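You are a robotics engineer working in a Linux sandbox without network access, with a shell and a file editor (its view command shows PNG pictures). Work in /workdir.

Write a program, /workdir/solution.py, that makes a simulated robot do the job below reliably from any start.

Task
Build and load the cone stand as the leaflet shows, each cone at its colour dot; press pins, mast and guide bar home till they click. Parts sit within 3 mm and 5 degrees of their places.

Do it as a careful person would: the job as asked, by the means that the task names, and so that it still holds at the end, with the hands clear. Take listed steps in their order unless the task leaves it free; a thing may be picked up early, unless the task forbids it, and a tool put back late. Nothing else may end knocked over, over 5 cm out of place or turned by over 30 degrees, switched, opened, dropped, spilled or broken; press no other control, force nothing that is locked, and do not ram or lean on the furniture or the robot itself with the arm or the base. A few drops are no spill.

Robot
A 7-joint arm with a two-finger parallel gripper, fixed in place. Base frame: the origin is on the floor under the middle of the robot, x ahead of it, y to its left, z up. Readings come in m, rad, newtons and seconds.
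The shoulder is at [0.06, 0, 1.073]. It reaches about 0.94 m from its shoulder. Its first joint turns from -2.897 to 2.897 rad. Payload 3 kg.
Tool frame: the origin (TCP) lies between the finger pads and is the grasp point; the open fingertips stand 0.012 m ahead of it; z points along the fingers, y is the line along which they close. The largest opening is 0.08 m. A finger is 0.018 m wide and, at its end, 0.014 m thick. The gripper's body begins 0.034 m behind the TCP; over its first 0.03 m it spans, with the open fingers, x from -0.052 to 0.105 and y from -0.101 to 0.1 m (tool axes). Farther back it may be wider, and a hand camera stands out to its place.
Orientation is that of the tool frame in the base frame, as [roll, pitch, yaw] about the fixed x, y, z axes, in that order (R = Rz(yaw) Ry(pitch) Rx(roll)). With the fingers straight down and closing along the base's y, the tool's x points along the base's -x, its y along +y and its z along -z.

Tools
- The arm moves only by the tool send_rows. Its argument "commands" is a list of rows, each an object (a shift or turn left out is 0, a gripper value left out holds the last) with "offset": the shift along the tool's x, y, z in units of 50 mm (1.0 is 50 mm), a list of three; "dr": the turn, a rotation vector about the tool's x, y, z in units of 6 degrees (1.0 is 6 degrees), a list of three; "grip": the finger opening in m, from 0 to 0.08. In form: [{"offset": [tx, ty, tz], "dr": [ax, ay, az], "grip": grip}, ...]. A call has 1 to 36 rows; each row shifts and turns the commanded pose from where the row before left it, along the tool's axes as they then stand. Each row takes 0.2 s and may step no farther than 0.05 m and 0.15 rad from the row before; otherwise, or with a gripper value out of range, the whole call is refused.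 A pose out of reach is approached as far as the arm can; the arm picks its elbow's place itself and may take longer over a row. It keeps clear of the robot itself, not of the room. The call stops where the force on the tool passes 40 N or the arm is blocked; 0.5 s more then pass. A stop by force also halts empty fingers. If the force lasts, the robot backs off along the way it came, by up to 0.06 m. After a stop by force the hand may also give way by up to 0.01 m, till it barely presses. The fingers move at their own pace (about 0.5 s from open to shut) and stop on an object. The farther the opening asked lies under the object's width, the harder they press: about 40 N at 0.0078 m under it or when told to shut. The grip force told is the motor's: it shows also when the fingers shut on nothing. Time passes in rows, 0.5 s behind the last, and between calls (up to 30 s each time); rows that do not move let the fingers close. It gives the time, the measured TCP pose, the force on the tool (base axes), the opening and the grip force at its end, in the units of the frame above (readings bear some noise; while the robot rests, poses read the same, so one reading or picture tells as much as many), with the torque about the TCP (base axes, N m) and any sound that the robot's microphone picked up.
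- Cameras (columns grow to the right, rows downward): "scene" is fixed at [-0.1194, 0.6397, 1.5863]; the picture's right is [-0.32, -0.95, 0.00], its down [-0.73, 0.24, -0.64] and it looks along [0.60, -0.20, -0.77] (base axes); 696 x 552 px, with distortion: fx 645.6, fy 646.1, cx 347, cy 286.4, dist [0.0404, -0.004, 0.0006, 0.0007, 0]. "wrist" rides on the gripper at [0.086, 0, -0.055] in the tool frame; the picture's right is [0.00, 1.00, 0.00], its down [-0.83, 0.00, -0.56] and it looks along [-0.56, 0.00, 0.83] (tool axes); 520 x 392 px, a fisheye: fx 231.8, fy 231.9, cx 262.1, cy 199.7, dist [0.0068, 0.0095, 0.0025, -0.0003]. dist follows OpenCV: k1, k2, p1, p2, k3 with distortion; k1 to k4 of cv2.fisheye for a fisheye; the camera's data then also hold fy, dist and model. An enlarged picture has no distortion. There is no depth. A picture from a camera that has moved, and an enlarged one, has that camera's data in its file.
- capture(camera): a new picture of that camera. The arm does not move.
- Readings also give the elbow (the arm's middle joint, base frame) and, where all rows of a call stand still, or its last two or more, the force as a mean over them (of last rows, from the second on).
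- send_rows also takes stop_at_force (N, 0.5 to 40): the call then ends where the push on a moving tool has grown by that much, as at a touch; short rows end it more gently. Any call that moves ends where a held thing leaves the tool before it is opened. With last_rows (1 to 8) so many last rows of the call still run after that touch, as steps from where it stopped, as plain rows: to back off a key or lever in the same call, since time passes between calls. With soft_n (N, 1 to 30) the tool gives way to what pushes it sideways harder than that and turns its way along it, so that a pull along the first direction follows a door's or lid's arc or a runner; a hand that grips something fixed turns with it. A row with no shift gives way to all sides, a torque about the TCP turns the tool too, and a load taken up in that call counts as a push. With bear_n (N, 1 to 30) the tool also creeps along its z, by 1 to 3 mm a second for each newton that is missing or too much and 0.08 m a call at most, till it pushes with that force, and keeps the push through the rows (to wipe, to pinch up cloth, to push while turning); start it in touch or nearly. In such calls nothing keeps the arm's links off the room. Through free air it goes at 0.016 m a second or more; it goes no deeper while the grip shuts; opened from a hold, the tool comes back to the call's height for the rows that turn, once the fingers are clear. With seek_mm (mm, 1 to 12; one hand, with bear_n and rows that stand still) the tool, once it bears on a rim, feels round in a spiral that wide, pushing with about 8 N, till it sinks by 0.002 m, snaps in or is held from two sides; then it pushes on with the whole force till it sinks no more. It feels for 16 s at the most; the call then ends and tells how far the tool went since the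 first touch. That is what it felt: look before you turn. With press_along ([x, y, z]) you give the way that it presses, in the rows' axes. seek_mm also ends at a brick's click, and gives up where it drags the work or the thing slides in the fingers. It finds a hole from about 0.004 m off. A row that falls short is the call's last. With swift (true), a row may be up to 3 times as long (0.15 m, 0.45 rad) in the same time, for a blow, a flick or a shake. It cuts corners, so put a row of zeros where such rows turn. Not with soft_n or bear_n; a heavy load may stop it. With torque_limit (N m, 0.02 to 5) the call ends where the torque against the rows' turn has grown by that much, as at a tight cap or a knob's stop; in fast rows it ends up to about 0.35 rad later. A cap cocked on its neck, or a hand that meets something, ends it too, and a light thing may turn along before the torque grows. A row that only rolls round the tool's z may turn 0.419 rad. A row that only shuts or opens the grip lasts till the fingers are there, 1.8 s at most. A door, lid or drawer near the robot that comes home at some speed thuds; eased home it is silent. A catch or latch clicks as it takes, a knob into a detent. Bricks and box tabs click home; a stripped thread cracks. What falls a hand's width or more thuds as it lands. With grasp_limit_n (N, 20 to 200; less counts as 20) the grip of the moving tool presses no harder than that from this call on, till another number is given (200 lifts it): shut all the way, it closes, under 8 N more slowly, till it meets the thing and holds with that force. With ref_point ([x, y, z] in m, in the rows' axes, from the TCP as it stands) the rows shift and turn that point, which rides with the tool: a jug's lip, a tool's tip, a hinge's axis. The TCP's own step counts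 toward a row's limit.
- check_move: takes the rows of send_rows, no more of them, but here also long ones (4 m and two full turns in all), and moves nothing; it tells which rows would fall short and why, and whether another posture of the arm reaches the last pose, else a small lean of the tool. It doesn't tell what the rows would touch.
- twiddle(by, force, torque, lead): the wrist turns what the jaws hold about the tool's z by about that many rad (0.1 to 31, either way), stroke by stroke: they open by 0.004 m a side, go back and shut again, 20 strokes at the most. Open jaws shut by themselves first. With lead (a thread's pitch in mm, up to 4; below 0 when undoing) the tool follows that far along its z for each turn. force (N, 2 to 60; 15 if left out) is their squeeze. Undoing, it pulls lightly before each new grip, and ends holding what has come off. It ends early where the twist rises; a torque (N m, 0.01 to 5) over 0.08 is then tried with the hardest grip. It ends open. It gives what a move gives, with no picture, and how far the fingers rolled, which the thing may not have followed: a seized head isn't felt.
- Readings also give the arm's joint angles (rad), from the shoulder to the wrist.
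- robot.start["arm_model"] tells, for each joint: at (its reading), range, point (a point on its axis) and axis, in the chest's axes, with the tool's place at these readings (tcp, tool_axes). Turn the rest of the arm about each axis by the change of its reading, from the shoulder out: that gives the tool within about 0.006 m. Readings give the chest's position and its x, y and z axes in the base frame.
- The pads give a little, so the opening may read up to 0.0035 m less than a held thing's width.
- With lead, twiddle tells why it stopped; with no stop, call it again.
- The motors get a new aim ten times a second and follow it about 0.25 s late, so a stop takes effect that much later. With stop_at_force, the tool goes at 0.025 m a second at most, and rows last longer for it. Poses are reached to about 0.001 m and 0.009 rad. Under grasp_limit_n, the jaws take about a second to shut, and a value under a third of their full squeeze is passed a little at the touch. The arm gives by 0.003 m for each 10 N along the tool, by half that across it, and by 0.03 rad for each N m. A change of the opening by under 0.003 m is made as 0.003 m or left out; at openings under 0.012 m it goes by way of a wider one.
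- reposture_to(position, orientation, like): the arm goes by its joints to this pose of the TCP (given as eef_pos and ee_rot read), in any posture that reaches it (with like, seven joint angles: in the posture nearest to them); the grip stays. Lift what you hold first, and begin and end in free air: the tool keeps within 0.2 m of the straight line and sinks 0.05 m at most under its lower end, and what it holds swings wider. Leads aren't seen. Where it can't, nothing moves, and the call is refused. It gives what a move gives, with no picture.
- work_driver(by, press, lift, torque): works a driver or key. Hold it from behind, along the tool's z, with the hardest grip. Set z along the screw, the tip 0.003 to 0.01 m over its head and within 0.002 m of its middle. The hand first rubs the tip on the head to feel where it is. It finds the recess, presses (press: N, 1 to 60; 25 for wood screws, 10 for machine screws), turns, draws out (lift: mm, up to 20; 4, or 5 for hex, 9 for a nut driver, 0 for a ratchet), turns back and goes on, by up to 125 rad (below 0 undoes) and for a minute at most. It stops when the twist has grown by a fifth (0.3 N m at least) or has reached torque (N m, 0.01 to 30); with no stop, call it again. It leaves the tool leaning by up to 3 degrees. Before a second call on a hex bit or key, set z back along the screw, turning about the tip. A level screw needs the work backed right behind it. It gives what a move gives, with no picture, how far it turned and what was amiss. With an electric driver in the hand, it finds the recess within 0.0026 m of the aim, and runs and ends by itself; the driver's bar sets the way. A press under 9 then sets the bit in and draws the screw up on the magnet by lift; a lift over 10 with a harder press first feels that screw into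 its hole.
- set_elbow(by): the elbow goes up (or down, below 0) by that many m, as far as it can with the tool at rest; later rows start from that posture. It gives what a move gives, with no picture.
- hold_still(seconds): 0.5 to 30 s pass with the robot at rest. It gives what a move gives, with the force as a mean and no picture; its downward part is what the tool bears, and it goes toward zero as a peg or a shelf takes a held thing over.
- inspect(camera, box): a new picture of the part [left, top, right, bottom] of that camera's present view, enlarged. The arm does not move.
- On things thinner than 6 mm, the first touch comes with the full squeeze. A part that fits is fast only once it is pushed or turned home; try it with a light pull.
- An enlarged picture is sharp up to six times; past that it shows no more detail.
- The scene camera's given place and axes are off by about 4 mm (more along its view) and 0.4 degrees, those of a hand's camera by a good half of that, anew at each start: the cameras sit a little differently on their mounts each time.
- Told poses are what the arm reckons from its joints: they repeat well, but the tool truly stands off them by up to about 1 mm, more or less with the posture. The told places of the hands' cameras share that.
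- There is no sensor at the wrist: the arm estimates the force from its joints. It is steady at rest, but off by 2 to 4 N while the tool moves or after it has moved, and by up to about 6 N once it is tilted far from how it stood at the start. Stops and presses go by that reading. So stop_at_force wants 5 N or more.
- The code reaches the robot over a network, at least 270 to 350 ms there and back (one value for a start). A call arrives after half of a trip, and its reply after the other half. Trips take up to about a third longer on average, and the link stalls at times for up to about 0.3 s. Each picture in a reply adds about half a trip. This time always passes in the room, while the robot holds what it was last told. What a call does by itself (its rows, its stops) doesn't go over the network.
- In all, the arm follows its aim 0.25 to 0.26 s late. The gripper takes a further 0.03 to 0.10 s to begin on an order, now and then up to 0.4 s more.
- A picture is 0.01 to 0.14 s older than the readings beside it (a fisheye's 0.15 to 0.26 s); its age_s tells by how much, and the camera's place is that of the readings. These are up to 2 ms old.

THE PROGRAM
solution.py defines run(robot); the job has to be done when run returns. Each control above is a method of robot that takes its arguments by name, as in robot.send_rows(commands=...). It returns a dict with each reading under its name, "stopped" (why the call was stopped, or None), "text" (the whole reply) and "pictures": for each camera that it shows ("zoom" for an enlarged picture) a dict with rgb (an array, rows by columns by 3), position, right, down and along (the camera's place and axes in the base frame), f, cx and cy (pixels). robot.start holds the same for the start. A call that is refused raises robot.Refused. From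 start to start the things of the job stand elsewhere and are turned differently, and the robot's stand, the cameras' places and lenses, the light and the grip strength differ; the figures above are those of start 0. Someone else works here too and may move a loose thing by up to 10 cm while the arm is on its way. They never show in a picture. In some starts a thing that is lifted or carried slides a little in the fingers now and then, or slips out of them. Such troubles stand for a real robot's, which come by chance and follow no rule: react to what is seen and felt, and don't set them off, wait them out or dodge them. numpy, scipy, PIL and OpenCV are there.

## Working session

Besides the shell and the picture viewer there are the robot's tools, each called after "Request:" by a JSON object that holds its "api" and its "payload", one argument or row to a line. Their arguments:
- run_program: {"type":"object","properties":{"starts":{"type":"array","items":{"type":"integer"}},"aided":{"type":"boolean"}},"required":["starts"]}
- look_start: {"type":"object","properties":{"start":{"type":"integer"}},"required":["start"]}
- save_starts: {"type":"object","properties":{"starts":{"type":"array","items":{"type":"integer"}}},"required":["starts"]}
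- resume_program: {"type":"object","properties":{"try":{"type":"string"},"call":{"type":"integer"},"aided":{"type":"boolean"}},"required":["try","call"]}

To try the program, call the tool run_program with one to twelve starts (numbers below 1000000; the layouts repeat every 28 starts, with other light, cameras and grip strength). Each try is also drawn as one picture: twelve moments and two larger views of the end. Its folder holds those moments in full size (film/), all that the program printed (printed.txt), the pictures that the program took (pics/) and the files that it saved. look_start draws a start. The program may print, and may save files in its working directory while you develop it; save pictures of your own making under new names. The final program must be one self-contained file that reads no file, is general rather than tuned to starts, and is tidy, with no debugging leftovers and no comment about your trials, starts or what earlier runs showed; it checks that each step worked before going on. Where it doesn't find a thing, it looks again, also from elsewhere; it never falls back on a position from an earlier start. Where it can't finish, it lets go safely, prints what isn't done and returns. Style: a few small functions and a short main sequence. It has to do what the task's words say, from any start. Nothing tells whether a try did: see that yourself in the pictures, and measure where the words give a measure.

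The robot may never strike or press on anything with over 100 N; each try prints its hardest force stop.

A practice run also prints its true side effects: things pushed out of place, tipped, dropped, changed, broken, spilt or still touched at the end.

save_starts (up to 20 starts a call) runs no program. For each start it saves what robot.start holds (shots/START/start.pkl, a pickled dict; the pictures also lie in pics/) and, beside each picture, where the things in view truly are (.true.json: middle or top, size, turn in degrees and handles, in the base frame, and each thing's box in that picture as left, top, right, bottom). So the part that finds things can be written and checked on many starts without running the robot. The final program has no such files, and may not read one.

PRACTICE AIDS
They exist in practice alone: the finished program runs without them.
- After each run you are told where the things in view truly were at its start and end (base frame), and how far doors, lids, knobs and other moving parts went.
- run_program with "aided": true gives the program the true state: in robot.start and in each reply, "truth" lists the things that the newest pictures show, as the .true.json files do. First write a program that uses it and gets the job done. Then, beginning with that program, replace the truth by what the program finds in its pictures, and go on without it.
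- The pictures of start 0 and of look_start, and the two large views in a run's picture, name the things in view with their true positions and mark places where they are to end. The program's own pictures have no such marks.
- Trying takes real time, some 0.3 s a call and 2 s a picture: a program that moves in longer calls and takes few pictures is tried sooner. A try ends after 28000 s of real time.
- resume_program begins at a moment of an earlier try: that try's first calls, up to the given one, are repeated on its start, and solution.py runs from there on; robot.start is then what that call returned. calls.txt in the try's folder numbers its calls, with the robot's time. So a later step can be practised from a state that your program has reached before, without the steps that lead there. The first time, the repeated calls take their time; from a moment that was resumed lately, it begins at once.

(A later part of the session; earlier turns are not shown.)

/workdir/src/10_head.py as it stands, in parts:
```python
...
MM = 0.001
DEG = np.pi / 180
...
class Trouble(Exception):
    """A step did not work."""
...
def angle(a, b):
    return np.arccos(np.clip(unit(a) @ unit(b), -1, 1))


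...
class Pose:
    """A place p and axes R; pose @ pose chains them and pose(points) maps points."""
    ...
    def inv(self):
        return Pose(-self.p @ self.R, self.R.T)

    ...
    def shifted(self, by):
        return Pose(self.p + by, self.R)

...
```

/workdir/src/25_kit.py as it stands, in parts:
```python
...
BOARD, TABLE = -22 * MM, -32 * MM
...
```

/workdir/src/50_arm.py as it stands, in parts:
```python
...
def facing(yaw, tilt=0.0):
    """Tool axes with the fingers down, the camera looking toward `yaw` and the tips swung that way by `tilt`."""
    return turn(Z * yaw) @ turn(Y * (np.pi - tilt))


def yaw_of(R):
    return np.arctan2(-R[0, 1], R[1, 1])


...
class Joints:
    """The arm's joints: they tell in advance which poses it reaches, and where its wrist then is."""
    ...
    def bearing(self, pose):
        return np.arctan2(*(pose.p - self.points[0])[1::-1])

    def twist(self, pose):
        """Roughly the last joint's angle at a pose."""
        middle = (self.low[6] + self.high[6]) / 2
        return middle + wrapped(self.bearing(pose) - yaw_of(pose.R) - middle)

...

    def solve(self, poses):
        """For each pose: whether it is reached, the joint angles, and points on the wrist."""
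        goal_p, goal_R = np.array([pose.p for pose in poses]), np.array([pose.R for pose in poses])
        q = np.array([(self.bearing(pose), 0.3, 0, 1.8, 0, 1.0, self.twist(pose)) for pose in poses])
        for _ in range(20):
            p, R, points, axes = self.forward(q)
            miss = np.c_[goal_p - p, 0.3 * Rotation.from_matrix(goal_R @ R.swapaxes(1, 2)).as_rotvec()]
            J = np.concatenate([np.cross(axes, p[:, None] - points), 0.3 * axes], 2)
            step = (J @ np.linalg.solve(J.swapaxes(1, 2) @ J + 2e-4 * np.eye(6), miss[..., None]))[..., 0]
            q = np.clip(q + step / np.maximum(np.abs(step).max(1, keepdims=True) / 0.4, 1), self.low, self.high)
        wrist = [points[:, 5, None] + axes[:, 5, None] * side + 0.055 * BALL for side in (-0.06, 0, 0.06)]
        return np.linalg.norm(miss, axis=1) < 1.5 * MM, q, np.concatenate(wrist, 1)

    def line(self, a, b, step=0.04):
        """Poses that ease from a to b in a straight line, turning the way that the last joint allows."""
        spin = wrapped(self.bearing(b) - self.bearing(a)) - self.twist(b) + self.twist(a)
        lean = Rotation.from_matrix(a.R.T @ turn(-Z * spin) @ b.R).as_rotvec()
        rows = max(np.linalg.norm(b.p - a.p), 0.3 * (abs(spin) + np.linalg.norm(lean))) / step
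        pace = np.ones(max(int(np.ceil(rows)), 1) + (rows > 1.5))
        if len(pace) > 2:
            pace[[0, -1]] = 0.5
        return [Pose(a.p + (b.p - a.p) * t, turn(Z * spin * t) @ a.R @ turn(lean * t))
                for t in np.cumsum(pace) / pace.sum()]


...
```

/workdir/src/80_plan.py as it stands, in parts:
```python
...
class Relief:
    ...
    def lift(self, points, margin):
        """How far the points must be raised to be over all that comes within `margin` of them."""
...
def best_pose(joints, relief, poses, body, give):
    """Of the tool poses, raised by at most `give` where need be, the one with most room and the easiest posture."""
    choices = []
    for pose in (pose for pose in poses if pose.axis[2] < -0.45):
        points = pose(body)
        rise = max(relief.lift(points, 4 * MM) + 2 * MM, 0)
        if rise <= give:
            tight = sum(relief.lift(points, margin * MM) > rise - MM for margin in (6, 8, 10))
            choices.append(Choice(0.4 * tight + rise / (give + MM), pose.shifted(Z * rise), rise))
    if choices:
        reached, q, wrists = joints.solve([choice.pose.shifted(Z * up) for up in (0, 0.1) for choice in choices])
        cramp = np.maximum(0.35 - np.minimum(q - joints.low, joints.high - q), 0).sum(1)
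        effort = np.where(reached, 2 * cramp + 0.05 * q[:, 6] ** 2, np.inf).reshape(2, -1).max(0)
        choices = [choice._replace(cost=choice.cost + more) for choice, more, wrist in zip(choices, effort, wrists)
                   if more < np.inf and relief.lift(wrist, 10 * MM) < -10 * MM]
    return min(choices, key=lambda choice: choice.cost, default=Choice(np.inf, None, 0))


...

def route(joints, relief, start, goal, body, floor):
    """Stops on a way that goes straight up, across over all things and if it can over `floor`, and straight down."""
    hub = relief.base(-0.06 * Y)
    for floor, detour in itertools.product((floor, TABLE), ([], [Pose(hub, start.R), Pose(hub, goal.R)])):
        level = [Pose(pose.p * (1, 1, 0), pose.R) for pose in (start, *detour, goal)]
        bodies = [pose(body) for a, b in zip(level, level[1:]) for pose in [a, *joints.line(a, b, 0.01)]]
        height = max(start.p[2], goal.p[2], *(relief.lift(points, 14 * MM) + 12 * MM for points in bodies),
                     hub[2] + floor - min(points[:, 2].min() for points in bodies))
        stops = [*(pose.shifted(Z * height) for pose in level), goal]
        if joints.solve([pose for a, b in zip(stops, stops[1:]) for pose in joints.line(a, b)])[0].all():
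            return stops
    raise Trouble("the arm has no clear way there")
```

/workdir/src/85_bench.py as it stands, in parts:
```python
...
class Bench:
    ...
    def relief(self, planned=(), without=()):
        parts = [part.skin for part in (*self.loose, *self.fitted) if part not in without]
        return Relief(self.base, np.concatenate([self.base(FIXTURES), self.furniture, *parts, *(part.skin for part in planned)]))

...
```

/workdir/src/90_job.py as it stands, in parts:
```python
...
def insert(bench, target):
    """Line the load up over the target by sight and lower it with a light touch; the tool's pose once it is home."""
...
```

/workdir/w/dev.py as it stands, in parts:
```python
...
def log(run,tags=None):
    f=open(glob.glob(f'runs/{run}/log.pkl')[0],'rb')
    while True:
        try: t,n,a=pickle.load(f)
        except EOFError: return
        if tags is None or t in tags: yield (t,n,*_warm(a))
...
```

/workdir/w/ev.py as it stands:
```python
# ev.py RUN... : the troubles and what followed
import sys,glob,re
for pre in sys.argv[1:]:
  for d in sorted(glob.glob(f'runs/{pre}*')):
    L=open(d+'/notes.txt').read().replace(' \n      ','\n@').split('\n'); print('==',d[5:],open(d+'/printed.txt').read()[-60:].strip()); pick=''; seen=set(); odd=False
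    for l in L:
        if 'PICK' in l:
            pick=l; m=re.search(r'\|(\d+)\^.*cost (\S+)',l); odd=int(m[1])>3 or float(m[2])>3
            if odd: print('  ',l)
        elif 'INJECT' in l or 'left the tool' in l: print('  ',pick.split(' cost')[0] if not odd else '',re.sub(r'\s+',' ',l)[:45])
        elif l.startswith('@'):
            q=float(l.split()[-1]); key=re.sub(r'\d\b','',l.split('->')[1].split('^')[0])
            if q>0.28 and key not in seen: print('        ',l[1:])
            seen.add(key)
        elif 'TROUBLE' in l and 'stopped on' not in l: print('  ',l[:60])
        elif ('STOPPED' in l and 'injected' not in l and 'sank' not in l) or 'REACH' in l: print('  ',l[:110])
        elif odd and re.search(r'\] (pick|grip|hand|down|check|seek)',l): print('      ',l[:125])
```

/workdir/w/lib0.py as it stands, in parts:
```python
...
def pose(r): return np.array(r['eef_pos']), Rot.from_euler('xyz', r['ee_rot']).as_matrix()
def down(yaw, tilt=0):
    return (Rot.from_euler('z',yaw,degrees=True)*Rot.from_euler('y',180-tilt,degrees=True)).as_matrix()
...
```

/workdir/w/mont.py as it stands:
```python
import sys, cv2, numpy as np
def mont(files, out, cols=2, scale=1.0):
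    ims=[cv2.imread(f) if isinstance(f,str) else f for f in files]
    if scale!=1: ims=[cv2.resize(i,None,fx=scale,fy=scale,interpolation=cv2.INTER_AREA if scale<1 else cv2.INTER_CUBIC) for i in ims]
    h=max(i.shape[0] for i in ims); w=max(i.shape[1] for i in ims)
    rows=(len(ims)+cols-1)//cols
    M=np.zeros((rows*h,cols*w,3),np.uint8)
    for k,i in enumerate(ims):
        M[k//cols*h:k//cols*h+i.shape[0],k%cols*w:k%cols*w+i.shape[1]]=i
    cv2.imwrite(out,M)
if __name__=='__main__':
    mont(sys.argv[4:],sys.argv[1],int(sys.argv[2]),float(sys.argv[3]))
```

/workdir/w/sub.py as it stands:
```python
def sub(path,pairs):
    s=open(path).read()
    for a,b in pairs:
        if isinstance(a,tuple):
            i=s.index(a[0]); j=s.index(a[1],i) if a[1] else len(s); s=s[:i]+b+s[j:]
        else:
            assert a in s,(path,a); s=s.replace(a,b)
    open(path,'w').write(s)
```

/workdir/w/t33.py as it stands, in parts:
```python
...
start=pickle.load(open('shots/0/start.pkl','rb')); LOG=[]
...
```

```bash
cd /workdir; cat > w/t35.py <<'E'
# route failures in detail
src=open('w/t34.py').read()
head,rest=src.split("name,seed,count=",1)
exec(head)
_route=route
def route(J,rel,start,goal,body,floor):
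    try: return _route(J,rel,start,goal,body,floor)
    except Trouble:
        d=lambda p:f'{np.round(rel.base.inv(p.p)*1e3)} r{np.hypot(*(p.p[:2]-[.06,0])):.2f} yaw{yaw_of((rel.base.inv@p).R)/DEG:.0f} tilt{angle(p.axis,-Z)/DEG:.0f}'
        print('  FAIL',d(start),'->',d(goal))
        level=[Pose(p.p*(1,1,0),p.R) for p in (start,goal)]
        bodies=[pose(body) for pose in [level[0],*J.line(*level,0.01)]]
        h=max(start.p[2],goal.p[2],*(rel.lift(pts,14*MM)+12*MM for pts in bodies))
        stops=[start,*(p.shifted(Z*h) for p in level),goal]
        print('  h',h-rel.base.p[2])
        for a,b in zip(stops,stops[1:]):
            L=J.line(a,b); ok,q,_=J.solve(L)
            print('   ',''.join('.' if o else 'X' for o in ok))
            for o,qq,p in zip(ok,q,L):
                if not o: print('        ',np.round(qq,2),d(p))
        raise
exec("name,seed,count="+rest)
E
export OMP_NUM_THREADS=1; python3 w/t35.py pin 1 30 11 17 | cut -c1-200; python3 w/t35.py pin 2 30 5 18 24 29 | cut -c1-200; python3 - <<'E'
import pickle,numpy as np
s=pickle.load(open('/workdir/shots/0/start.pkl','rb')); print(np.round(s['arm_model']['range'],2))
E
```

```text
  FAIL [ 153. -120.   -5.] r0.43 yaw0 tilt30 -> [124. -11.  60.] r0.53 yaw120 tilt60
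  h 0.08856391139377895
    ....
    ....................XXXXX....
         [ 0.59  0.32  0.13  2.68  0.02 -0.48 -0.07] [131. -40.  89.] r0.50 yaw88 tilt36
         [ 0.33  0.37  0.37  2.68  0.02 -0.48 -0.21] [130. -37.  89.] r0.51 yaw92 tilt39
         [ 0.11  0.44  0.56  2.68 -0.02 -0.48 -0.34] [129. -33.  89.] r0.51 yaw96 tilt42
         [-0.23  0.62  0.89  2.68  0.1  -0.48 -0.69] [128. -29.  89.] r0.52 yaw101 tilt46
         [-0.51  0.96  1.2   2.65  0.37 -0.48 -1.26] [127. -25.  89.] r0.52 yaw105 tilt49
    .
11 30 fitted 1 pin(-23,-13,4|90^179) FAIL pin the arm has no clear way there 4s pin(-23,-13,4|90^179)->pin(120,-120,-18|90^-0) c5.7 yaw179 tilt0 up10 | yaw-0 tilt15 up9
  FAIL [ 270. -218.  260.] r0.43 yaw45 tilt0 -> [-24. -48.  17.] r0.50 yaw74 tilt30
  h 0.25975087723803547
    .
    ..........
    ....X...
         [ 1.3   0.25 -0.62  2.42 -1.79 -0.03  1.98] [-24. -48. 104.] r0.50 yaw74 tilt30
17 41 fitted 3 pin(-15,-17,4|90^-106) FAIL pin the arm has no clear way there 0s 
pin 0 of 2
  FAIL [ 153. -120.   -5.] r0.43 yaw0 tilt30 -> [124. -11.  60.] r0.53 yaw120 tilt60
  h 0.08856391139377895
    ....
    ....................XXXXX....
         [ 0.59  0.32  0.13  2.68  0.02 -0.48 -0.07] [131. -40.  89.] r0.50 yaw88 tilt36
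         [ 0.33  0.37  0.37  2.68  0.02 -0.48 -0.21] [130. -37.  89.] r0.51 yaw92 tilt39
         [ 0.11  0.44  0.56  2.68 -0.02 -0.48 -0.34] [129. -33.  89.] r0.51 yaw96 tilt42
         [-0.23  0.62  0.89  2.68  0.1  -0.48 -0.69] [128. -29.  89.] r0.52 yaw101 tilt46
         [-0.51  0.96  1.2   2.65  0.37 -0.48 -1.26] [127. -25.  89.] r0.52 yaw105 tilt49
    .
5 30 fitted 2 pin(9,-126,-18|90^-175) FAIL pin the arm has no clear way there 5s push pin(9,-126,-18|90^-175) by [80.  0.  0.] yaw0 tilt0 ; pin(89,-126,-18|90^-175)->pin(120,-120,-18|90^-0) c5.9 yaw-1
  FAIL [ 153. -120.   -5.] r0.43 yaw0 tilt30 -> [124. -11.  60.] r0.53 yaw120 tilt60
  h 0.08856391139377895
    ....
    ....................XXXXX....
         [ 0.59  0.32  0.13  2.68  0.02 -0.48 -0.07] [131. -40.  89.] r0.50 yaw88 tilt36
         [ 0.33  0.37  0.37  2.68  0.02 -0.48 -0.21] [130. -37.  89.] r0.51 yaw92 tilt39
         [ 0.11  0.44  0.56  2.68 -0.02 -0.48 -0.34] [129. -33.  89.] r0.51 yaw96 tilt42
         [-0.23  0.62  0.89  2.68  0.1  -0.48 -0.69] [128. -29.  89.] r0.52 yaw101 tilt46
         [-0.51  0.96  1.2   2.65  0.37 -0.48 -1.26] [127. -25.  89.] r0.52 yaw105 tilt49
    .
18 30 fitted 1 pin(-132,-80,-18|90^179) FAIL pin the arm has no clear way there 5s push pin(-132,-80,-18|90^179) by [-40.   0.   0.] yaw90 tilt0 ; pin(-172,-80,-18|90^179)->pin(120,-120,-18|90^-0) c2.
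  FAIL [ 153. -120.   -5.] r0.43 yaw0 tilt30 -> [124. -11.  60.] r0.53 yaw120 tilt60
  h 0.08856391139377895
    ....
    ....................XXXXX....
         [ 0.59  0.32  0.13  2.68  0.02 -0.48 -0.07] [131. -40.  89.] r0.50 yaw88 tilt36
         [ 0.33  0.37  0.37  2.68  0.02 -0.48 -0.21] [130. -37.  89.] r0.51 yaw92 tilt39
         [ 0.11  0.44  0.56  2.68 -0.02 -0.48 -0.34] [129. -33.  89.] r0.51 yaw96 tilt42
         [-0.23  0.62  0.89  2.68  0.1  -0.48 -0.69] [128. -29.  89.] r0.52 yaw101 tilt46
         [-0.51  0.96  1.2   2.65  0.37 -0.48 -1.26] [127. -25.  89.] r0.52 yaw105 tilt49
    .
24 30 fitted 2 pin(-91,-83,-18|90^-0) FAIL pin the arm has no clear way there 5s push pin(-91,-83,-18|90^-0) by [-60.   0.   0.] yaw90 tilt0 ; pin(-151,-83,-18|90^-0)->pin(120,-120,-18|90^-0) c5.6 yaw
  FAIL [ 153. -120.   -5.] r0.43 yaw0 tilt30 -> [124. -11.  60.] r0.53 yaw120 tilt60
  h 0.08856391139377895
    ....
    ....................XXXXX....
         [ 0.59  0.32  0.13  2.68  0.02 -0.48 -0.07] [131. -40.  89.] r0.50 yaw88 tilt36
         [ 0.33  0.37  0.37  2.68  0.02 -0.48 -0.21] [130. -37.  89.] r0.51 yaw92 tilt39
         [ 0.11  0.44  0.56  2.68 -0.02 -0.48 -0.34] [129. -33.  89.] r0.51 yaw96 tilt42
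         [-0.23  0.62  0.89  2.68  0.1  -0.48 -0.69] [128. -29.  89.] r0.52 yaw101 tilt46
         [-0.51  0.96  1.2   2.65  0.37 -0.48 -1.26] [127. -25.  89.] r0.52 yaw105 tilt49
    .
29 30 fitted 3 pin(138,-91,-18|90^10) FAIL pin the arm has no clear way there 2s pin(138,-91,-18|90^10)->pin(120,-120,-18|90^-0) c2.6 yaw10 tilt10 up11 | yaw0 tilt10 up0
pin 0 of 4
[[-2.86  2.86]
 [-1.73  1.73]
 [-2.86  2.86]
 [ 0.1   3.04]
 [-2.86  2.86]
 [-0.58  3.12]
 [-3.65  2.08]]
```

```bash
cd /workdir; cat > w/t36.py <<'E'
exec(open('w/dev.py').read())
start=pickle.load(open('shots/0/start.pkl','rb')); J=Joints(start)
for run in sorted(glob.glob('runs/01[67]*')):
    L=[(n,a) for t,n,*a in log(run[5:],['q'])]
    Q=np.array([a[1] for n,a in L]); P=[Pose(a[2],Rotation.from_euler('xyz',a[3]).as_matrix()) for n,a in L]
    ok,q,_=J.solve(P); tilt=np.array([angle(p.axis,-Z)/DEG for p in P])
    print(run,'real min',np.round(Q.min(0),2),'max',np.round(Q.max(0),2),'model q3',np.round([q[:,2].min(),q[:,2].max()],2),'q5',np.round([q[:,4].min(),q[:,4].max()],2),(~ok).sum())
    last=-9
    for i in np.flatnonzero((tilt>38)|(Q[:,5]<0.1)):
        if L[i][0]>last+8: print('    ',L[i][0],f'tilt{tilt[i]:.0f} r{np.hypot(*(P[i].p[:2]-[.06,0])):.2f}',np.round(Q[i],2),np.round(q[i],2)); last=L[i][0]
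E
python3 w/t36.py | cut -c1-220
```

```text
runs/016_start28 real min [ 0.38 -0.13 -0.02  1.31 -0.21  0.46 -2.02] max [0.92 1.01 0.46 2.47 0.13 1.15 1.68] model q3 [-0.01  0.  ] q5 [-0.06  0.08] 0
runs/016_start29 real min [ 0.65 -0.14 -0.81  1.5  -0.15  0.44 -2.16] max [1.74 0.67 0.16 2.45 0.35 1.18 1.58] model q3 [-0.01  0.  ] q5 [-0.07  0.08] 0
runs/016_start30 real min [ 0.54 -0.41 -0.4   1.1  -1.23 -0.   -2.03] max [1.3  1.02 0.43 2.81 0.29 1.11 1.78] model q3 [-0.54  0.01] q5 [-0.8   0.03] 0
     203 tilt10 r0.38 [ 1.02  0.33 -0.35  2.69 -1.23 -0.    0.89] [ 1.33  0.35 -0.54  2.79 -0.57 -0.1   0.36]
runs/016_start32 real min [ 0.95 -0.44 -0.95  1.77 -0.44  0.38 -1.95] max [1.64 0.54 0.33 2.76 0.12 1.05 1.85] model q3 [-0.01  0.01] q5 [-0.14  0.01] 0
runs/016_start34 real min [ 0.55 -0.46 -0.98  1.04 -0.41  0.25 -2.07] max [1.53 1.08 0.2  2.76 0.52 1.14 1.72] model q3 [-0.1   0.01] q5 [-0.32  0.03] 0
runs/016_start35 real min [ 0.46 -0.28 -0.81  0.94 -0.37  0.29 -2.03] max [1.55 1.17 0.43 2.61 0.66 1.12 1.74] model q3 [-0.01  0.21] q5 [-0.11  0.54] 0
runs/017_start33 real min [ 0.49 -0.2  -0.85  1.44 -0.3   0.42 -2.1 ] max [1.86 0.71 0.39 2.48 0.41 1.22 1.72] model q3 [-0.01  0.  ] q5 [-0.09  0.01] 0
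runs/017_start36 real min [ 0.11 -0.54 -1.07  0.93 -2.51  0.09 -2.58] max [1.72 1.13 0.89 2.76 1.74 1.69 1.83] model q3 [-0.38  0.55] q5 [-2.51  1.67] 0
     475 tilt47 r0.52 [ 0.64  0.35 -0.75  1.88  0.77  1.69  0.57] [-0.08  0.26  0.05  1.91  0.6   1.57  0.7 ]
     484 tilt53 r0.55 [ 0.75  0.3   0.09  2.32  1.67  0.72 -2.47] [ 0.51  0.32  0.34  2.32  1.63  0.65 -2.47]
     555 tilt15 r0.47 [ 1.09  0.43 -0.29  2.49 -0.83  0.09  0.19] [ 1.2   0.44 -0.37  2.51 -0.67  0.06  0.06]
     592 tilt49 r0.44 [ 1.11 -0.41 -0.22  2.76 -1.76  0.36 -1.52] [ 0.29 -0.46  0.55  2.72 -1.77  0.05 -1.36]
     602 tilt50 r0.54 [ 0.7   0.44 -0.12  2.07  1.    1.17 -2.43] [ 0.44  0.44  0.15  2.08  0.9   1.09 -2.38]
runs/017_start38 real min [ 0.3  -0.17 -0.89  1.46 -0.49  0.04 -2.09] max [1.84 0.77 0.57 2.48 0.41 1.2  1.78] model q3 [-0.54  0.  ] q5 [-0.78  0.02] 0
     276 tilt30 r0.62 [ 1.77  0.67 -0.61  2.13 -0.49  0.1   1.38] [ 1.64  0.63 -0.5   2.1  -0.76  0.15  1.59]
     329 tilt30 r0.62 [ 1.76  0.77 -0.6   2.1  -0.45  0.04  1.4 ] [ 1.68  0.74 -0.54  2.08 -0.71  0.08  1.6 ]
runs/017_start39 real min [ 0.23 -0.45 -1.    1.75 -0.53  0.34 -2.39] max [1.95 0.7  0.67 2.73 1.13 1.15 1.92] model q3 [-0.24  0.3 ] q5 [-0.62  1.2 ] 0
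     372 tilt39 r0.54 [ 0.73  0.6  -0.38  2.    0.95  1.15  0.52] [0.24 0.56 0.14 2.03 0.68 0.97 0.66]
     381 tilt50 r0.55 [ 0.26  0.51  0.52  2.15  0.91  0.84 -2.36] [ 0.54  0.46  0.22  2.13  1.05  0.94 -2.43]
runs/017_start40 real min [ 0.42 -0.16 -0.83  1.52 -0.24  0.21 -2.39] max [1.74 0.81 0.38 2.46 2.17 1.2  1.64] model q3 [-0.08  0.6 ] q5 [-0.17  1.35] 0
     189 tilt60 r0.64 [ 1.03  0.62 -0.49  1.98  1.68  1.18  0.73] [0.22 0.6  0.42 1.98 1.34 0.78 0.75]
runs/017_start41 real min [-0.6  -0.62 -1.42  1.23 -2.51  0.12 -3.22] max [1.71 1.05 1.15 2.73 2.   1.62 1.62] model q3 [-0.4   1.08] q5 [-2.48  1.78] 0
     270 tilt60 r0.45 [ 1.26  0.4   0.12  2.61 -2.49  0.96 -0.14] [ 1.58  0.4  -0.17  2.6  -2.47  0.89 -0.05]
     452 tilt41 r0.44 [ 0.26  0.49  0.06  2.15  0.41  1.14 -3.22] [ 0.26  0.49  0.06  2.15  0.41  1.14 -3.21]
     461 tilt45 r0.44 [-0.05  0.26  0.57  2.62 -2.19  0.66 -0.44] [ 0.79  0.23 -0.24  2.59 -2.21  0.51 -0.3 ]
     470 tilt49 r0.54 [-0.54  0.64  1.09  2.34  0.74  0.42 -2.08] [ 0.3   0.33  0.23  2.28  1.27  0.79 -2.37]
     479 tilt51 r0.55 [-0.12  0.94  0.87  1.55 -0.1   1.62 -2.36] [ 0.49  0.71  0.05  1.53  0.39  1.69 -2.71]
     488 tilt45 r0.55 [-0.02  1.    0.76  1.57 -0.22  1.47 -2.27] [ 0.56  0.81  0.03  1.56  0.31  1.49 -2.62]
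     497 tilt41 r0.45 [ 0.64  0.58 -0.09  2.07  0.41  1.18 -0.19] [ 0.49  0.58  0.06  2.08  0.33  1.15 -0.14]
     556 tilt41 r0.44 [ 0.78  0.5  -0.32  2.07  0.32  1.32 -0.35] [ 0.44  0.47  0.04  2.08  0.17  1.28 -0.23]
     565 tilt45 r0.55 [ 0.38  0.35  0.    2.2   1.14  0.87 -2.35] [ 0.17  0.35  0.22  2.21  1.08  0.81 -2.32]
     574 tilt41 r0.44 [ 0.78  0.62 -0.3   2.04  0.35  1.24 -0.37] [ 0.45  0.59  0.03  2.05  0.16  1.2  -0.23]
     635 tilt41 r0.44 [ 0.79  0.5  -0.33  2.07  0.36  1.32 -0.33] [ 0.43  0.47  0.04  2.08  0.21  1.28 -0.2 ]
     645 tilt59 r0.56 [ 0.26  0.65  0.02  1.82  0.88  1.41 -2.6 ] [ 0.15  0.65  0.15  1.83  0.81  1.36 -2.57]
     779 tilt59 r0.45 [ 1.29  0.34  0.08  2.62 -2.47  0.9  -0.17] [ 1.58  0.35 -0.19  2.61 -2.46  0.84 -0.09]
```

```bash
cd /workdir; python3 - <<'E'
import sys; sys.path.insert(0,'w')
from sub import sub
sub('src/80_plan.py',[("""        cramp = np.maximum(0.35 - np.minimum(q - joints.low, joints.high - q), 0).sum(1)
        effort = np.where(reached, 2 * cramp + 0.05 * q[:, 6] ** 2, np.inf).reshape(2, -1).max(0)
""","""        effort = np.where(reached, joints.effort(q), np.inf).reshape(2, -1).max(0)
"""),
(("def route(joints",None),'''def route(joints, relief, start, goal, body, floor):
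    """Stops on a way that goes straight up, across over all things and if it can over `floor`, and straight down."""
    hub, (first, last) = relief.base(-0.06 * Y), (facing(yaw_of(pose.R)) for pose in (start, goal))
    detours = [[], [Pose(start.p, first), Pose(goal.p, last)], [Pose(hub, start.R), Pose(hub, goal.R)],
               [Pose(start.p, first), Pose(hub, first), Pose(hub, last), Pose(goal.p, last)]]
    for floor, detour in itertools.product((floor, TABLE), detours):
        level = [Pose(pose.p * (1, 1, 0), pose.R) for pose in (start, *detour, goal)]
        bodies = [pose(body) for a, b in zip(level, level[1:]) for pose in [a, *joints.line(a, b, 0.01)]]
        height = max(start.p[2], goal.p[2], *(relief.lift(points, 14 * MM) + 12 * MM for points in bodies),
                     hub[2] + floor - min(points[:, 2].min() for points in bodies))
        stops = [*(pose.shifted(Z * height) for pose in level), goal]
        if joints.allow([pose for a, b in zip(stops, stops[1:]) for pose in joints.line(a, b)]):
            return stops
    raise Trouble("the arm has no clear way there")


''')])
sub('src/50_arm.py',[("""    def solve(self, poses):
""","""    def solve(self, poses, q=None):
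"""),
("""        q = np.array([(self.bearing(pose), 0.3, 0, 1.8, 0, 1.0, self.twist(pose)) for pose in poses])
""","""        if q is None:
            q = np.array([(self.bearing(pose), 0.3, 0, 1.8, 0, 1.0, self.twist(pose)) for pose in poses])
"""),
("""    def line(self, a, b""",'''    def allow(self, path):
        """Whether each pose of a path is reached, if need be from the posture at the pose before."""
        reached, q, _ = self.solve(path)
        return reached.all() or (reached | self.solve(path, np.r_[q[:1], q[:-1]])[0]).all()

    def effort(self, q):
        """What speaks against postures: joints near their ends, a swung elbow, a straight or twisted wrist."""
        cramp = np.maximum(0.35 - np.minimum(q - self.low, self.high - q), 0).sum(1)
        return 2 * cramp + q[:, 2] ** 2 + 2 * np.maximum(0.2 - q[:, 5], 0) + 0.05 * q[:, 6] ** 2

    def line(self, a, b''')])
E
export OMP_NUM_THREADS=1; (python3 w/t35.py pin 1 30 11 17 | cut -c1-300 >w/o1.txt;  python3 w/t35.py pin 2 30 5 18 24 29 26| cut -c1-300 >> w/o1.txt) & python3 w/t33.py 28 29 30 31 33 36 37 40 41 | cut -c1-200; wait; cat w/o1.txt
```

```text
28 18 [] ok 12s 
    felt(328,128,-11|0^132)->felt(117,0,4|0^-0) c1.6 yaw42 tilt10 up0 | yaw120 tilt10 up31 
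    guid(-29,135,-9|0^-0)->guid(210,-120,-9|0^-0) c0.5 yaw180 tilt0 up0 | yaw0 tilt0 up0
29 18 [] ok 14s 
    felt(328,128,-11|0^109)->felt(117,0,4|0^0) c1.5 yaw64 tilt10 up0 | yaw120 tilt10 up31 
    guid(-18,157,-9|0^5)->guid(210,-120,-9|0^0) c2.4 yaw-175 tilt10 up0 | yaw-0 tilt0 up0 
    red(-355,161,33|0^-171)->red(117,0,63|0^0) c6.2 yaw112 tilt50 up0 | yaw180 tilt50 up0
30 18 [] ok 12s 
    guid(-29,135,-9|0^-0)->guid(210,-120,-9|0^-0) c0.2 yaw180 tilt0 up0 | yaw0 tilt0 up0
31 18 ['hold(285,-159,-7|21^-91)'] ok 12s 
    guid(-29,136,-9|0^-0)->guid(210,-120,-9|0^-0) c0.6 yaw180 tilt0 up0 | yaw0 tilt0 up0
33 18 [] ok 18s 
    mast(166,128,83|0^-176)->mast(180,-90,-16|90^0) c5.3 yaw-1 tilt40 up0 | yaw-0 tilt50 up11 
    guid(-30,135,-9|0^0)->guid(300,-0,-9|0^45) c0.7 yaw-180 tilt0 up0 | yaw45 tilt0 up0 
    mast(180,-90,-16|90^0)->mast(-0,58,89|0^0) c5.2 yaw-0 tilt40 up11 | yaw180 tilt50 up0
36 18 ['hold(431,-115,-16|99^-11)'] ok 11s 
    hold(431,-115,-16|99^-11)->hold(117,0,28|0^0) c5.2 yaw-11 tilt49 up3 | yaw180 tilt50 up0 
    guid(-29,134,-9|0^0)->guid(210,-120,-9|0^-0) c0.7 yaw-180 tilt0 up0 | yaw0 tilt0 up0
37 18 ['hold(434,-101,-16|98^-4)'] ok 11s 
    hold(434,-101,-16|98^-4)->hold(117,-0,28|0^180) c5.0 yaw-4 tilt48 up2 | yaw180 tilt50 up0 
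    guid(-28,135,-9|0^-0)->guid(210,-120,-9|0^-0) c0.2 yaw180 tilt0 up0 | yaw0 tilt0 up0
40 18 [] ok 12s 
    felt(235,129,-11|0^-111)->felt(39,0,4|0^0) c1.9 yaw144 tilt10 up0 | yaw165 tilt10 up31 
    felt(328,129,-11|0^160)->felt(117,0,4|0^0) c1.9 yaw70 tilt20 up1 | yaw120 tilt20 up31 
    guid(-8,153,-9|0^13)->guid(210,-120,-9|0^0) c2.4 yaw-167 tilt10 up0 | yaw-0 tilt0 up0
41 18 ['hold(405,69,-7|23^-2)'] ok 11s 
    guid(-29,135,-9|0^-0)->guid(210,-120,-9|0^0) c1.8 yaw180 tilt10 up0 | yaw-0 tilt0 up0
11 30 fitted 1 pin(-23,-13,4|90^179) ok 4s pin(-23,-13,4|90^179)->pin(120,-120,-18|90^-0) c5.7 yaw179 tilt0 up10 | yaw-0 tilt15 up9 ; pin(120,-120,-18|90^-0)->pin(117,0,27|0^0) c6.0 yaw0 tilt30 up13 | yaw120 tilt60 up0 ; pin(117,0,27|0^0)->pin(117,0,27|0^0) c1.6 yaw90 tilt0 up0 | yaw90 tilt0 up0
17 41 fitted 3 pin(-15,-17,4|90^-106) ok 1s pin(-15,-17,4|90^-106)->pin(117,0,27|0^-0) c7.9 yaw74 tilt30 up13 | yaw-0 tilt60 up0 ; pin(117,0,27|0^-0)->pin(117,0,27|0^-0) c1.6 yaw75 tilt0 up0 | yaw75 tilt0 up0
pin 2 of 2
5 30 fitted 2 pin(9,-126,-18|90^-175) ok 5s push pin(9,-126,-18|90^-175) by [80.  0.  0.] yaw0 tilt0 ; pin(89,-126,-18|90^-175)->pin(120,-120,-18|90^-0) c5.9 yaw-175 tilt10 up11 | yaw-0 tilt18 up8 ; pin(120,-120,-18|90^-0)->pin(117,0,27|0^0) c6.0 yaw0 tilt30 up13 | yaw120 tilt60 up0 ; pin(117,0,27|0
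18 30 fitted 1 pin(-132,-80,-18|90^179) ok 5s push pin(-132,-80,-18|90^179) by [-40.   0.   0.] yaw90 tilt0 ; pin(-172,-80,-18|90^179)->pin(120,-120,-18|90^-0) c2.0 yaw179 tilt10 up11 | yaw0 tilt10 up0 ; pin(120,-120,-18|90^-0)->pin(117,0,27|0^0) c6.0 yaw0 tilt30 up13 | yaw120 tilt60 up0 ; pin(117,0
24 30 fitted 2 pin(-91,-83,-18|90^-0) ok 5s push pin(-91,-83,-18|90^-0) by [-60.   0.   0.] yaw90 tilt0 ; pin(-151,-83,-18|90^-0)->pin(120,-120,-18|90^-0) c5.6 yaw180 tilt0 up10 | yaw-180 tilt15 up9 ; pin(120,-120,-18|90^-0)->pin(117,0,27|0^0) c6.0 yaw0 tilt30 up13 | yaw120 tilt60 up0 ; pin(117,0,27
29 30 fitted 3 pin(138,-91,-18|90^10) ok 3s pin(138,-91,-18|90^10)->pin(120,-120,-18|90^-0) c2.7 yaw-170 tilt10 up11 | yaw-180 tilt10 up0 ; pin(120,-120,-18|90^-0)->pin(117,0,27|0^0) c6.0 yaw0 tilt30 up13 | yaw120 tilt60 up0 ; pin(117,0,27|0^0)->pin(117,0,27|0^0) c1.6 yaw90 tilt0 up0 | yaw90 tilt0 u
26 40 fitted 0 pin(-124,1,4|90^-19) FAIL pin it is not in sight and within r 17s yell(-215,31,33|0^-180)->yell(180,-90,33|0^-180) c0.0 yaw116 tilt0 up0 | yaw75 tilt0 up0 ; push pin(-124,1,4|90^-19) by [40. -0.  0.] yaw-90 tilt0
pin 4 of 5
```

```bash
cd /workdir; export OMP_NUM_THREADS=1; (timeout 570 python3 w/t34.py holder 1 24 > w/o1.txt 2>&1;  timeout 300 python3 w/t34.py pad 1 16 > w/o3.txt 2>&1 ) & timeout 570 python3 w/t34.py cone 1 30 > w/o2.txt 2>&1; wait; cat w/o1.txt w/o2.txt w/o3.txt| cut -c1-170
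```

```text
0 29 fitted 2 hold(291,-50,-6|98^1) ok 1s hold
1 41 fitted 2 hold(256,-62,-6|98^1) ok 1s hold
2 36 fitted 1 hold(-33,-65,-2|0^0) ok 1s 
3 30 fitted 0 hold(244,-26,-6|98^180) ok 3s hold
4 37 fitted 0 hold(158,-35,16|98^-112) ok 6s hold ; hold ; hold
5 31 fitted 0 hold(101,-142,-6|98^20) ok 3s hold
6 33 fitted 1 hold(-0,-26,20|180^-1) ok 10s hold ; hold ; mast
7 28 fitted 0 hold(274,-33,-2|0^180) ok 2s 
8 31 fitted 0 hold(14,-42,16|98^-6) ok 9s push [60.  0.  0.] yaw-90 tilt0 ; hold ; hold
9 37 fitted 0 hold(219,-8,-2|0^180) ok 2s hold
10 37 fitted 0 hold(218,1,-6|98^-100) ok 2s hold ; hold
11 30 fitted 1 hold(279,-88,-2|0^0) ok 2s 
12 37 fitted 1 hold(145,-70,-6|98^-179) ok 5s hold ; hold
13 29 fitted 3 hold(318,-110,-6|98^-100) ok 1s hold
14 36 fitted 1 hold(297,-90,-2|180^-13) ok 5s hold ; hold ; hold
15 36 fitted 1 hold(88,-71,-2|180^-0) ok 10s hold ; hold
16 36 fitted 0 hold(-62,-65,-2|180^-98) ok 5s hold ; hold ; hold
17 41 fitted 3 hold(256,-70,-6|98^109) ok 0s hold
18 41 fitted 2 hold(120,-98,-6|98^-95) ok 5s hold ; hold
19 31 fitted 0 hold(235,-40,-6|98^-180) ok 3s hold
20 40 fitted 2 hold(222,-2,-6|98^0) ok 1s hold
21 29 fitted 1 hold(330,-129,-2|0^0) ok 1s 
22 40 fitted 0 hold(-67,71,-2|180^-9) FAIL holder it is not in sight and withi 6s 
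23 30 fitted 1 hold(225,-88,-6|98^-132) ok 3s hold
holder 23 of 24
0 29 fitted 2 teal(-222,28,3|94^105) ok 5s red( ; teal ; teal
1 41 fitted 2 teal(-220,-1,3|94^-129) ok 2s teal
2 36 fitted 1 yell(-190,75,3|94^-179) ok 3s yell
3 30 fitted 0 purp(-285,-23,3|94^1) ok 2s purp
4 37 fitted 0 purp(-325,-142,3|94^0) ok 2s purp
5 31 fitted 0 purp(-315,-134,3|94^-0) ok 2s purp
6 33 fitted 1 yell(-229,49,3|94^155) ok 5s yell ; yell
7 28 fitted 0 purp(-311,0,3|94^-25) ok 2s purp
8 31 fitted 0 purp(-322,-58,3|94^10) ok 2s purp
9 37 fitted 0 purp(-326,-55,3|94^-11) ok 2s purp
10 37 fitted 0 purp(-317,-64,3|94^-7) ok 2s purp
11 30 fitted 1 yell(-53,106,3|94^11) ok 3s yell ; yell
12 37 fitted 1 yell(-198,77,3|94^-0) ok 4s yell ; yell
13 29 fitted 3 red(-330,134,3|94^98) ok 4s red( ; red(
14 36 fitted 1 yell(-181,60,3|94^-92) ok 4s yell ; yell
15 36 fitted 1 yell(-211,64,3|94^-54) ok 3s yell ; yell
16 36 fitted 0 purp(-243,-10,3|94^1) ok 5s purp ; purp
17 41 fitted 3 red(-224,79,3|94^178) ok 0s red(
18 41 fitted 2 teal(-274,9,3|94^-173) ok 2s teal
19 31 fitted 0 purp(-306,-114,3|94^-134) ok 2s purp
20 40 fitted 2 teal(-176,-146,3|94^101) FAIL teal cone the arm has no clear way  1s 
21 29 fitted 1 yell(-210,105,3|94^160) ok 6s red( ; yell ; yell
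22 40 fitted 0 purp(-311,-41,3|94^141) ok 6s purp ; purp
23 30 fitted 1 yell(-228,76,3|94^28) ok 3s yell ; yell
24 36 fitted 1 yell(-181,70,3|94^-98) ok 4s yell ; yell
25 37 fitted 3 red(-185,20,3|94^82) FAIL red cone the arm has no clear way t 2s 
26 36 fitted 0 purp(-272,-21,3|94^-119) ok 2s purp
27 36 fitted 0 purp(-270,-42,3|94^-145) ok 2s purp
28 36 fitted 3 red(-349,143,3|94^176) FAIL red cone it is not in sight and wit 202s 
29 36 fitted 3 red(-211,54,3|94^-85) ok 2s red( ; red(
cone 27 of 30
0 29 fitted 2 felt(140,73,-18|0^-111) FAIL felt pad the arm has no clear way t 1s 
1 41 fitted 2 felt(188,71,-18|0^-136) ok 1s felt
2 36 fitted 1 felt(197,84,-18|0^125) ok 4s mast
3 30 fitted 0 felt(71,42,4|0^-68) ok 2s 
4 37 fitted 0 felt(60,78,-18|0^76) FAIL felt pad it is not in sight and wit 4s 
5 31 fitted 0 felt(281,-10,-18|0^100) ok 3s 
6 33 fitted 1 felt(290,60,-18|0^45) ok 2s felt
7 28 fitted 0 felt(121,100,-18|0^45) ok 5s felt ; mast ; felt
8 31 fitted 0 felt(-67,-20,4|0^48) ok 2s felt
9 37 fitted 0 felt(-19,-27,4|0^45) FAIL felt pad it is not in sight and wit 3s 
10 37 fitted 0 felt(285,-23,-18|0^-135) ok 3s 
11 30 fitted 1 felt(160,72,-18|0^45) ok 4s mast
12 37 fitted 1 felt(130,92,-18|0^-134) ok 4s mast ; felt
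13 29 fitted 3 felt(193,54,-18|0^45) ok 2s mast ; felt
14 36 fitted 1 felt(134,89,-18|0^45) ok 4s mast ; felt
15 36 fitted 1 felt(251,98,-18|0^45) ok 2s 
pad 13 of 16
```

```bash
cd /workdir; export OMP_NUM_THREADS=1; (python3 w/t35.py cone 1 30 20 25 | cut -c1-250 >w/o1.txt;  python3 w/t35.py pad 1 30 0 4 9| cut -c1-300 >> w/o1.txt) & (timeout 500 python3 w/t34.py mast 1 16 ; timeout 300 python3 w/t34.py bar 1 12) | cut -c1-200; wait; cat w/o1.txt
```

```text
0 29 fitted 0 mast(33,101,-18|90^-179) FAIL mast it is not in sight and within  5s push [-100.   -2.    0.] yaw-89 tilt0
1 41 fitted 0 mast(166,100,-18|90^1) ok 1s mast
2 36 fitted 0 mast(83,103,-18|90^179) FAIL mast it is not in sight and within  8s push [120.  -0.   0.] yaw-90 tilt0
3 30 fitted 0 mast(12,112,-18|90^-7) FAIL mast it is not in sight and within  9s push [-160.    0.    0.] yaw-90 tilt0
4 37 fitted 0 mast(41,80,-18|90^179) ok 5s push [-120.   -0.    0.] yaw-90 tilt0 ; mast
5 31 fitted 0 mast(-43,115,-16|90^28) ok 2s mast ; mast
6 33 fitted 0 mast(45,105,-18|90^170) FAIL mast it is not in sight and within  11s push [157. -29.   0.] yaw-100 tilt0
7 28 fitted 0 mast(93,103,-18|90^-177) FAIL mast it is not in sight and within  7s push [120.  -0.  -0.] yaw-90 tilt0
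8 31 fitted 0 mast(125,107,-16|90^-1) ok 2s push [60.  0.  0.] yaw-90 tilt0 ; mast
9 37 fitted 0 mast(128,184,-28|90^180) FAIL mast it is not in sight and within  13s 
10 37 fitted 0 mast(118,95,-18|90^175) ok 1s mast
11 30 fitted 0 mast(159,94,-18|90^2) ok 1s mast
12 37 fitted 0 mast(55,106,-18|90^-179) ok 4s push [-120.   -0.    0.] yaw-90 tilt0 ; mast
13 29 fitted 0 mast(65,93,-16|90^-0) ok 1s push [40.  0.  0.] yaw-90 tilt0 ; mast
14 36 fitted 0 mast(103,77,-18|90^-18) ok 1s mast
15 36 fitted 0 mast(90,144,-18|90^-56) FAIL mast it is not in sight and within  4s 
mast 9 of 16
0 29 fitted 0 guid(249,-105,-14|100^-179) ok 1s guid
1 41 fitted 0 guid(210,-113,-14|100^76) FAIL guide bar it is not in sight and wi 1s 
2 36 fitted 0 guid(68,-70,-14|100^-180) FAIL guide bar it is not in sight and wi 1s 
3 30 fitted 0 guid(187,-99,-14|100^-178) FAIL guide bar it is not in sight and wi 1s 
4 37 fitted 0 guid(176,-101,-14|100^-179) FAIL guide bar it is not in sight and wi 1s 
5 31 fitted 0 guid(169,-132,-14|100^-156) FAIL guide bar it is not in sight and wi 1s 
6 33 fitted 0 guid(199,-129,-14|100^-180) FAIL guide bar it is not in sight and wi 1s 
7 28 fitted 0 guid(186,-19,-14|100^82) FAIL guide bar it is not in sight and wi 1s 
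8 31 fitted 0 guid(227,-62,-14|100^-123) ok 1s guid
9 37 fitted 0 guid(165,-75,-14|100^8) FAIL guide bar it is not in sight and wi 1s 
10 37 fitted 0 guid(165,-116,-14|100^-166) FAIL guide bar it is not in sight and wi 1s 
11 30 fitted 0 guid(221,-89,-14|100^1) FAIL guide bar it is not in sight and wi 1s 
bar 2 of 12
  FAIL [ 321. -318.  257.] r0.43 yaw45 tilt0 -> [-282.  119.   61.] r0.83 yaw116 tilt10
  h 0.25743988770631143
    .
    ...................X
         [ 1.19  1.04  0.    0.75  0.01  1.33 -0.05] [-282.  119.  257.] r0.83 yaw116 tilt10
    XX....
         [ 1.19  1.05  0.    0.75  0.01  1.29 -0.05] [-282.  119.  238.] r0.83 yaw116 tilt10
         [ 1.19  1.06  0.    0.75  0.01  1.2  -0.05] [-282.  119.  199.] r0.83 yaw116 tilt10
20 40 fitted 2 teal(-176,-146,3|94^101) FAIL teal cone the arm has no clear way  1s 
  FAIL [ 321. -268.  258.] r0.43 yaw45 tilt0 -> [-181.   48.    7.] r0.68 yaw83 tilt28
  h 0.2582395794915713
    .
    ...............X
         [ 1.14  1.01 -0.02  0.75 -0.01  2.07  0.52] [-181.   48.  258.] r0.68 yaw83 tilt28
    XX......
         [ 1.14  1.   -0.02  0.75 -0.01  2.01  0.52] [-181.   48.  240.] r0.68 yaw83 tilt28
         [ 1.14  0.99 -0.01  0.75 -0.02  1.91  0.52] [-181.   48.  204.] r0.68 yaw83 tilt28
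25 37 fitted 3 red(-185,20,3|94^82) FAIL red cone the arm has no clear way t 2s 
cone 0 of 2
  FAIL [ 320. -318.  259.] r0.43 yaw45 tilt0 -> [328. 128.  -6.] r0.82 yaw64 tilt10
  h 0.25878681063186515
    .
    ............X
         [ 0.44  0.98 -0.01  0.75 -0.02  1.28  0.11] [328. 128. 259.] r0.82 yaw64 tilt10
    ........
0 29 fitted 2 felt(140,73,-18|0^-111) FAIL felt pad the arm has no clear way t 1s 
4 37 fitted 0 felt(60,78,-18|0^76) FAIL felt pad it is not in sight and wit 4s 
9 37 fitted 0 felt(-19,-27,4|0^45) FAIL felt pad it is not in sight and wit 3s 
pad 0 of 3
```

```bash
cd /workdir; ls -t w | head -30; ls runs/018_start39; tail -40 solution.py | cut -c1-220; python3 w/ev.py 016 017 | grep -E "==|left the tool|INJECT" | cut -c1-110
```

```text
o1.txt
o2.txt
o3.txt
t36.py
t35.py
dbg.py
t34.py
stock33.pkl
stock41.pkl
stock31.pkl
stock40.pkl
stock30.pkl
stock37.pkl
stock29.pkl
stock36.pkl
stock28.pkl
t33.py
a.png
nov.py
ev.py
inj.py
dev.py
sub.py
acc.py
t32.py
t31.py
t30.py
m16.py
tr.py
e7.py
calls.txt
film
film.png
pics
printed.txt
solution.py
    return p.kind.name[:4].strip()+'(%.0f,%.0f,%.0f|%.0f^%.0f)'%(*b.inv(p.middle)*1e3,angle(p.pose.axis,Z)/DEG,np.arctan2(*(b.R.T@p.pose.R@p.kind.long_way)[1::-1])/DEG)
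def _cold(x):
    if isinstance(x,View): return ('view',dict(x.__dict__,told=(x.told.p,x.told.R),pose=(x.pose.p,x.pose.R),blurs={},rgb=cv2.imencode('.png',x.rgb)[1],hidden=np.packbits(x.hidden),shape=x.hidden.shape))
    if isinstance(x,Pose): return ('pose',(x.p,x.R))
    if isinstance(x,Part): return ('part',(x.kind.name,x.pose.p,x.pose.R))
    if isinstance(x,(list,tuple)): return ('list',[_cold(y) for y in x])
    return ('raw',x)
def keep(tag,*a):
    with open('log.pkl','ab') as f: pickle.dump((tag,_N[0],_cold(a)),f)
_init=Bench.__init__
def _new(s,r): _init(s,r); _B[0]=s
Bench.__init__=_new
_pick=pick
def pick(bench,part,grasp):
    _DROP[0]=None
    _pick(bench,part,grasp)
    if _LEFT[0]>0 and _RNG[0].random()<_INJECT.get(part.kind.name.split()[-1],0): _DROP[0]=int(_RNG[0].integers(2,12)); _LEFT[0]-=1
class _Spy:
    def __init__(s,r): s.r=r; s.start=r.start
    def __getattr__(s,name):
        def call(**k):
            drop=name=='send_rows' and _DROP[0] is not None
            if drop:
                rows=[dict(r) for r in k['commands']]; i=min(_DROP[0],len(rows)-1); _DROP[0]=None
                rows[i]['grip']=min(_B[0].arm.opening+0.014,0.08); k=dict(commands=rows[:i+2]); note('  INJECT',i,'of',len(rows))
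            r=getattr(s.r,name)(**k); _N[0]+=1
            if drop: r=dict(r,stopped='injected',gripper_force=0.0)
            if r.get('stopped') and 'as was asked' not in r['stopped']: note('  STOPPED',r['stopped'][:200])
            if r.get('heard'): note('  HEARD',r['heard'])
            for key in r:
                if 'reach' in key: note('  REACH',key,r[key])
            if 'joint angles' in r: keep('q',name,list(r['joint angles']),list(r['eef_pos']),list(r['ee_rot']),r['gripper_width'],r['gripper_force'],r['time_s'])
            if r.get('truth'): keep('truth',str(r['truth']))
            return r
        return call
_run=run
def run(robot):
    _RNG[0]=np.random.default_rng(int(robot.start['pictures']['wrist']['rgb'].sum())); _LEFT[0]=_MOST
    try: _run(_Spy(robot))
    except Exception: print(traceback.format_exc()[-900:])
== 016_start28 on its way 4
== 016_start29 ach 3
== 016_start30 done
== 016_start32 ach 3
== 016_start34 topped on its way 11
== 016_start35 h 15
== 017_start33 s in sight and within reach; the arm was stopped on its way
   [54] PICK pin(-134,-102,20|0^168) [59] INJECT 3 of 13
   [120] PICK pin(-84,-102,20|1^165) [125] INJECT 6 of 13
   [284] PICK hold(63,-107,-2|0^-178) [289] INJECT 4 of 14
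== 017_start36 done
   [218] PICK hold(88,-95,-2|0^-154) [223] INJECT 8 of 13
   [282] PICK hold(202,-44,-2|0^-8) [287] INJECT 11 of 16
   [346] PICK hold(1,-6,28|0^6) [351] INJECT 8 of 16
   [410] PICK hold(-17,-2,28|0^-58) [415] INJECT 9 of 12
    [494] INJECT 5 of 33
== 017_start38 n sight and within reach; none is in sight and within reach
   [18] PICK pin(16,-102,21|0^139) [23] INJECT 5 of 12
   [66] PICK pin(-134,-101,21|0^-106) [71] INJECT 5 of 10
   [213] PICK pin(-84,-102,21|0^130) [218] INJECT 4 of 10
    [280] INJECT 3 of 34
    [330] INJECT 6 of 34
== 017_start39 n sight and within reach; none is in sight and within reach
   [18] PICK pin(16,-101,20|0^153) [23] INJECT 10 of 12
   [105] PICK pin(-35,-102,20|0^124) [110] INJECT 9 of 11
    [308] INJECT 5 of 36
== 017_start40 n sight and within reach; none is in sight and within reach
   [55] PICK pin(-84,-102,21|0^-82) [60] INJECT 8 of 12
    [348] INJECT 5 of 6
== 017_start41 done
   [213] PICK felt(235,128,-11|0^122) [218] INJECT 10 of 29
   [291] PICK hold(92,-93,-2|0^0) [296] INJECT 5 of 16
   [355] PICK hold(269,-61,-2|0^-1) [360] INJECT 10 of 20
    [498] INJECT 2 of 36
   [667] PICK purp(-352,15,33|0^-0) [674] INJECT 6 of 16
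```

```bash
cd /workdir; tail -32 runs/018_start39/solution.py | cut -c1-240; for r in runs/01[4567]*; do echo "== $r"; grep -E "PICK|STOPPED|INJECT|slipped|no longer" $r/notes.txt | awk '/PICK/{p=$0} /INJECT/{inj=1} /STOPPED/{ if ($0 !~ /injected|sank|touch/) print "   ", substr(p,1,50), "|", substr($0,1,90)} /slipped|no longer/{print "   ",substr(p,1,50),"|",$0}'; done
```

```text
def run(robot):
    print(robot.start["text"][:700])
    r = robot.send_rows(commands=[{"offset":[0,0,0.5]},{"offset":[0,0,0]}], stop_at_force=8)
    print(r["text"][:900])
    r = robot.send_rows(commands=[{"offset":[0,0,0.3]},{"offset":[0,0,0]}], stop_at_force=8)
    print(r["text"][:900])
    robot.capture(camera="wrist")
    robot.capture(camera="scene")
== runs/014_start31
     | [157] TROUBLE it is no longer where it was
== runs/014_start56
== runs/015_start31
== runs/016_start28
     | [94]   STOPPED stopped in row 3: the held thing left the tool; the commanded pose is now t
     | [95]   STOPPED stopped in row 3: the held thing left the tool; the commanded pose is now t
== runs/016_start29
     | [61]   STOPPED stopped in row 5: the held thing left the tool; the commanded pose is now t
== runs/016_start30
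     | [102]   STOPPED stopped in row 3: the held thing left the tool; the commanded pose is now 
     | [132]   STOPPED stopped in row 2: the held thing left the tool; the commanded pose is now 
== runs/016_start32
     | [55]   STOPPED stopped in row 11: the held thing left the tool; the commanded pose is now 
== runs/016_start34
     | [194]   STOPPED stopped in row 5: the held thing left the tool; the commanded pose is now 
     | [310]   STOPPED stopped in row 4: the held thing left the tool; the commanded pose is now 
== runs/016_start35
     | [245]   STOPPED stopped in row 12: the held thing left the tool; the commanded pose is now
== runs/017_start33
== runs/017_start36
    [106] PICK felt(327,38,-11|0^100) cost 0.68 rise 0 | [112]   STOPPED stopped in row 8: the held thing left the tool; the commanded pose is now 
== runs/017_start38
== runs/017_start39
== runs/017_start40
== runs/017_start41
    [277] PICK felt(204,99,-18|0^80) cost 1.39 rise 5  | [283]   STOPPED stopped in row 4: the held thing left the tool; the commanded pose is now grep: runs/015_start31/notes.txt: No such file or directory
```

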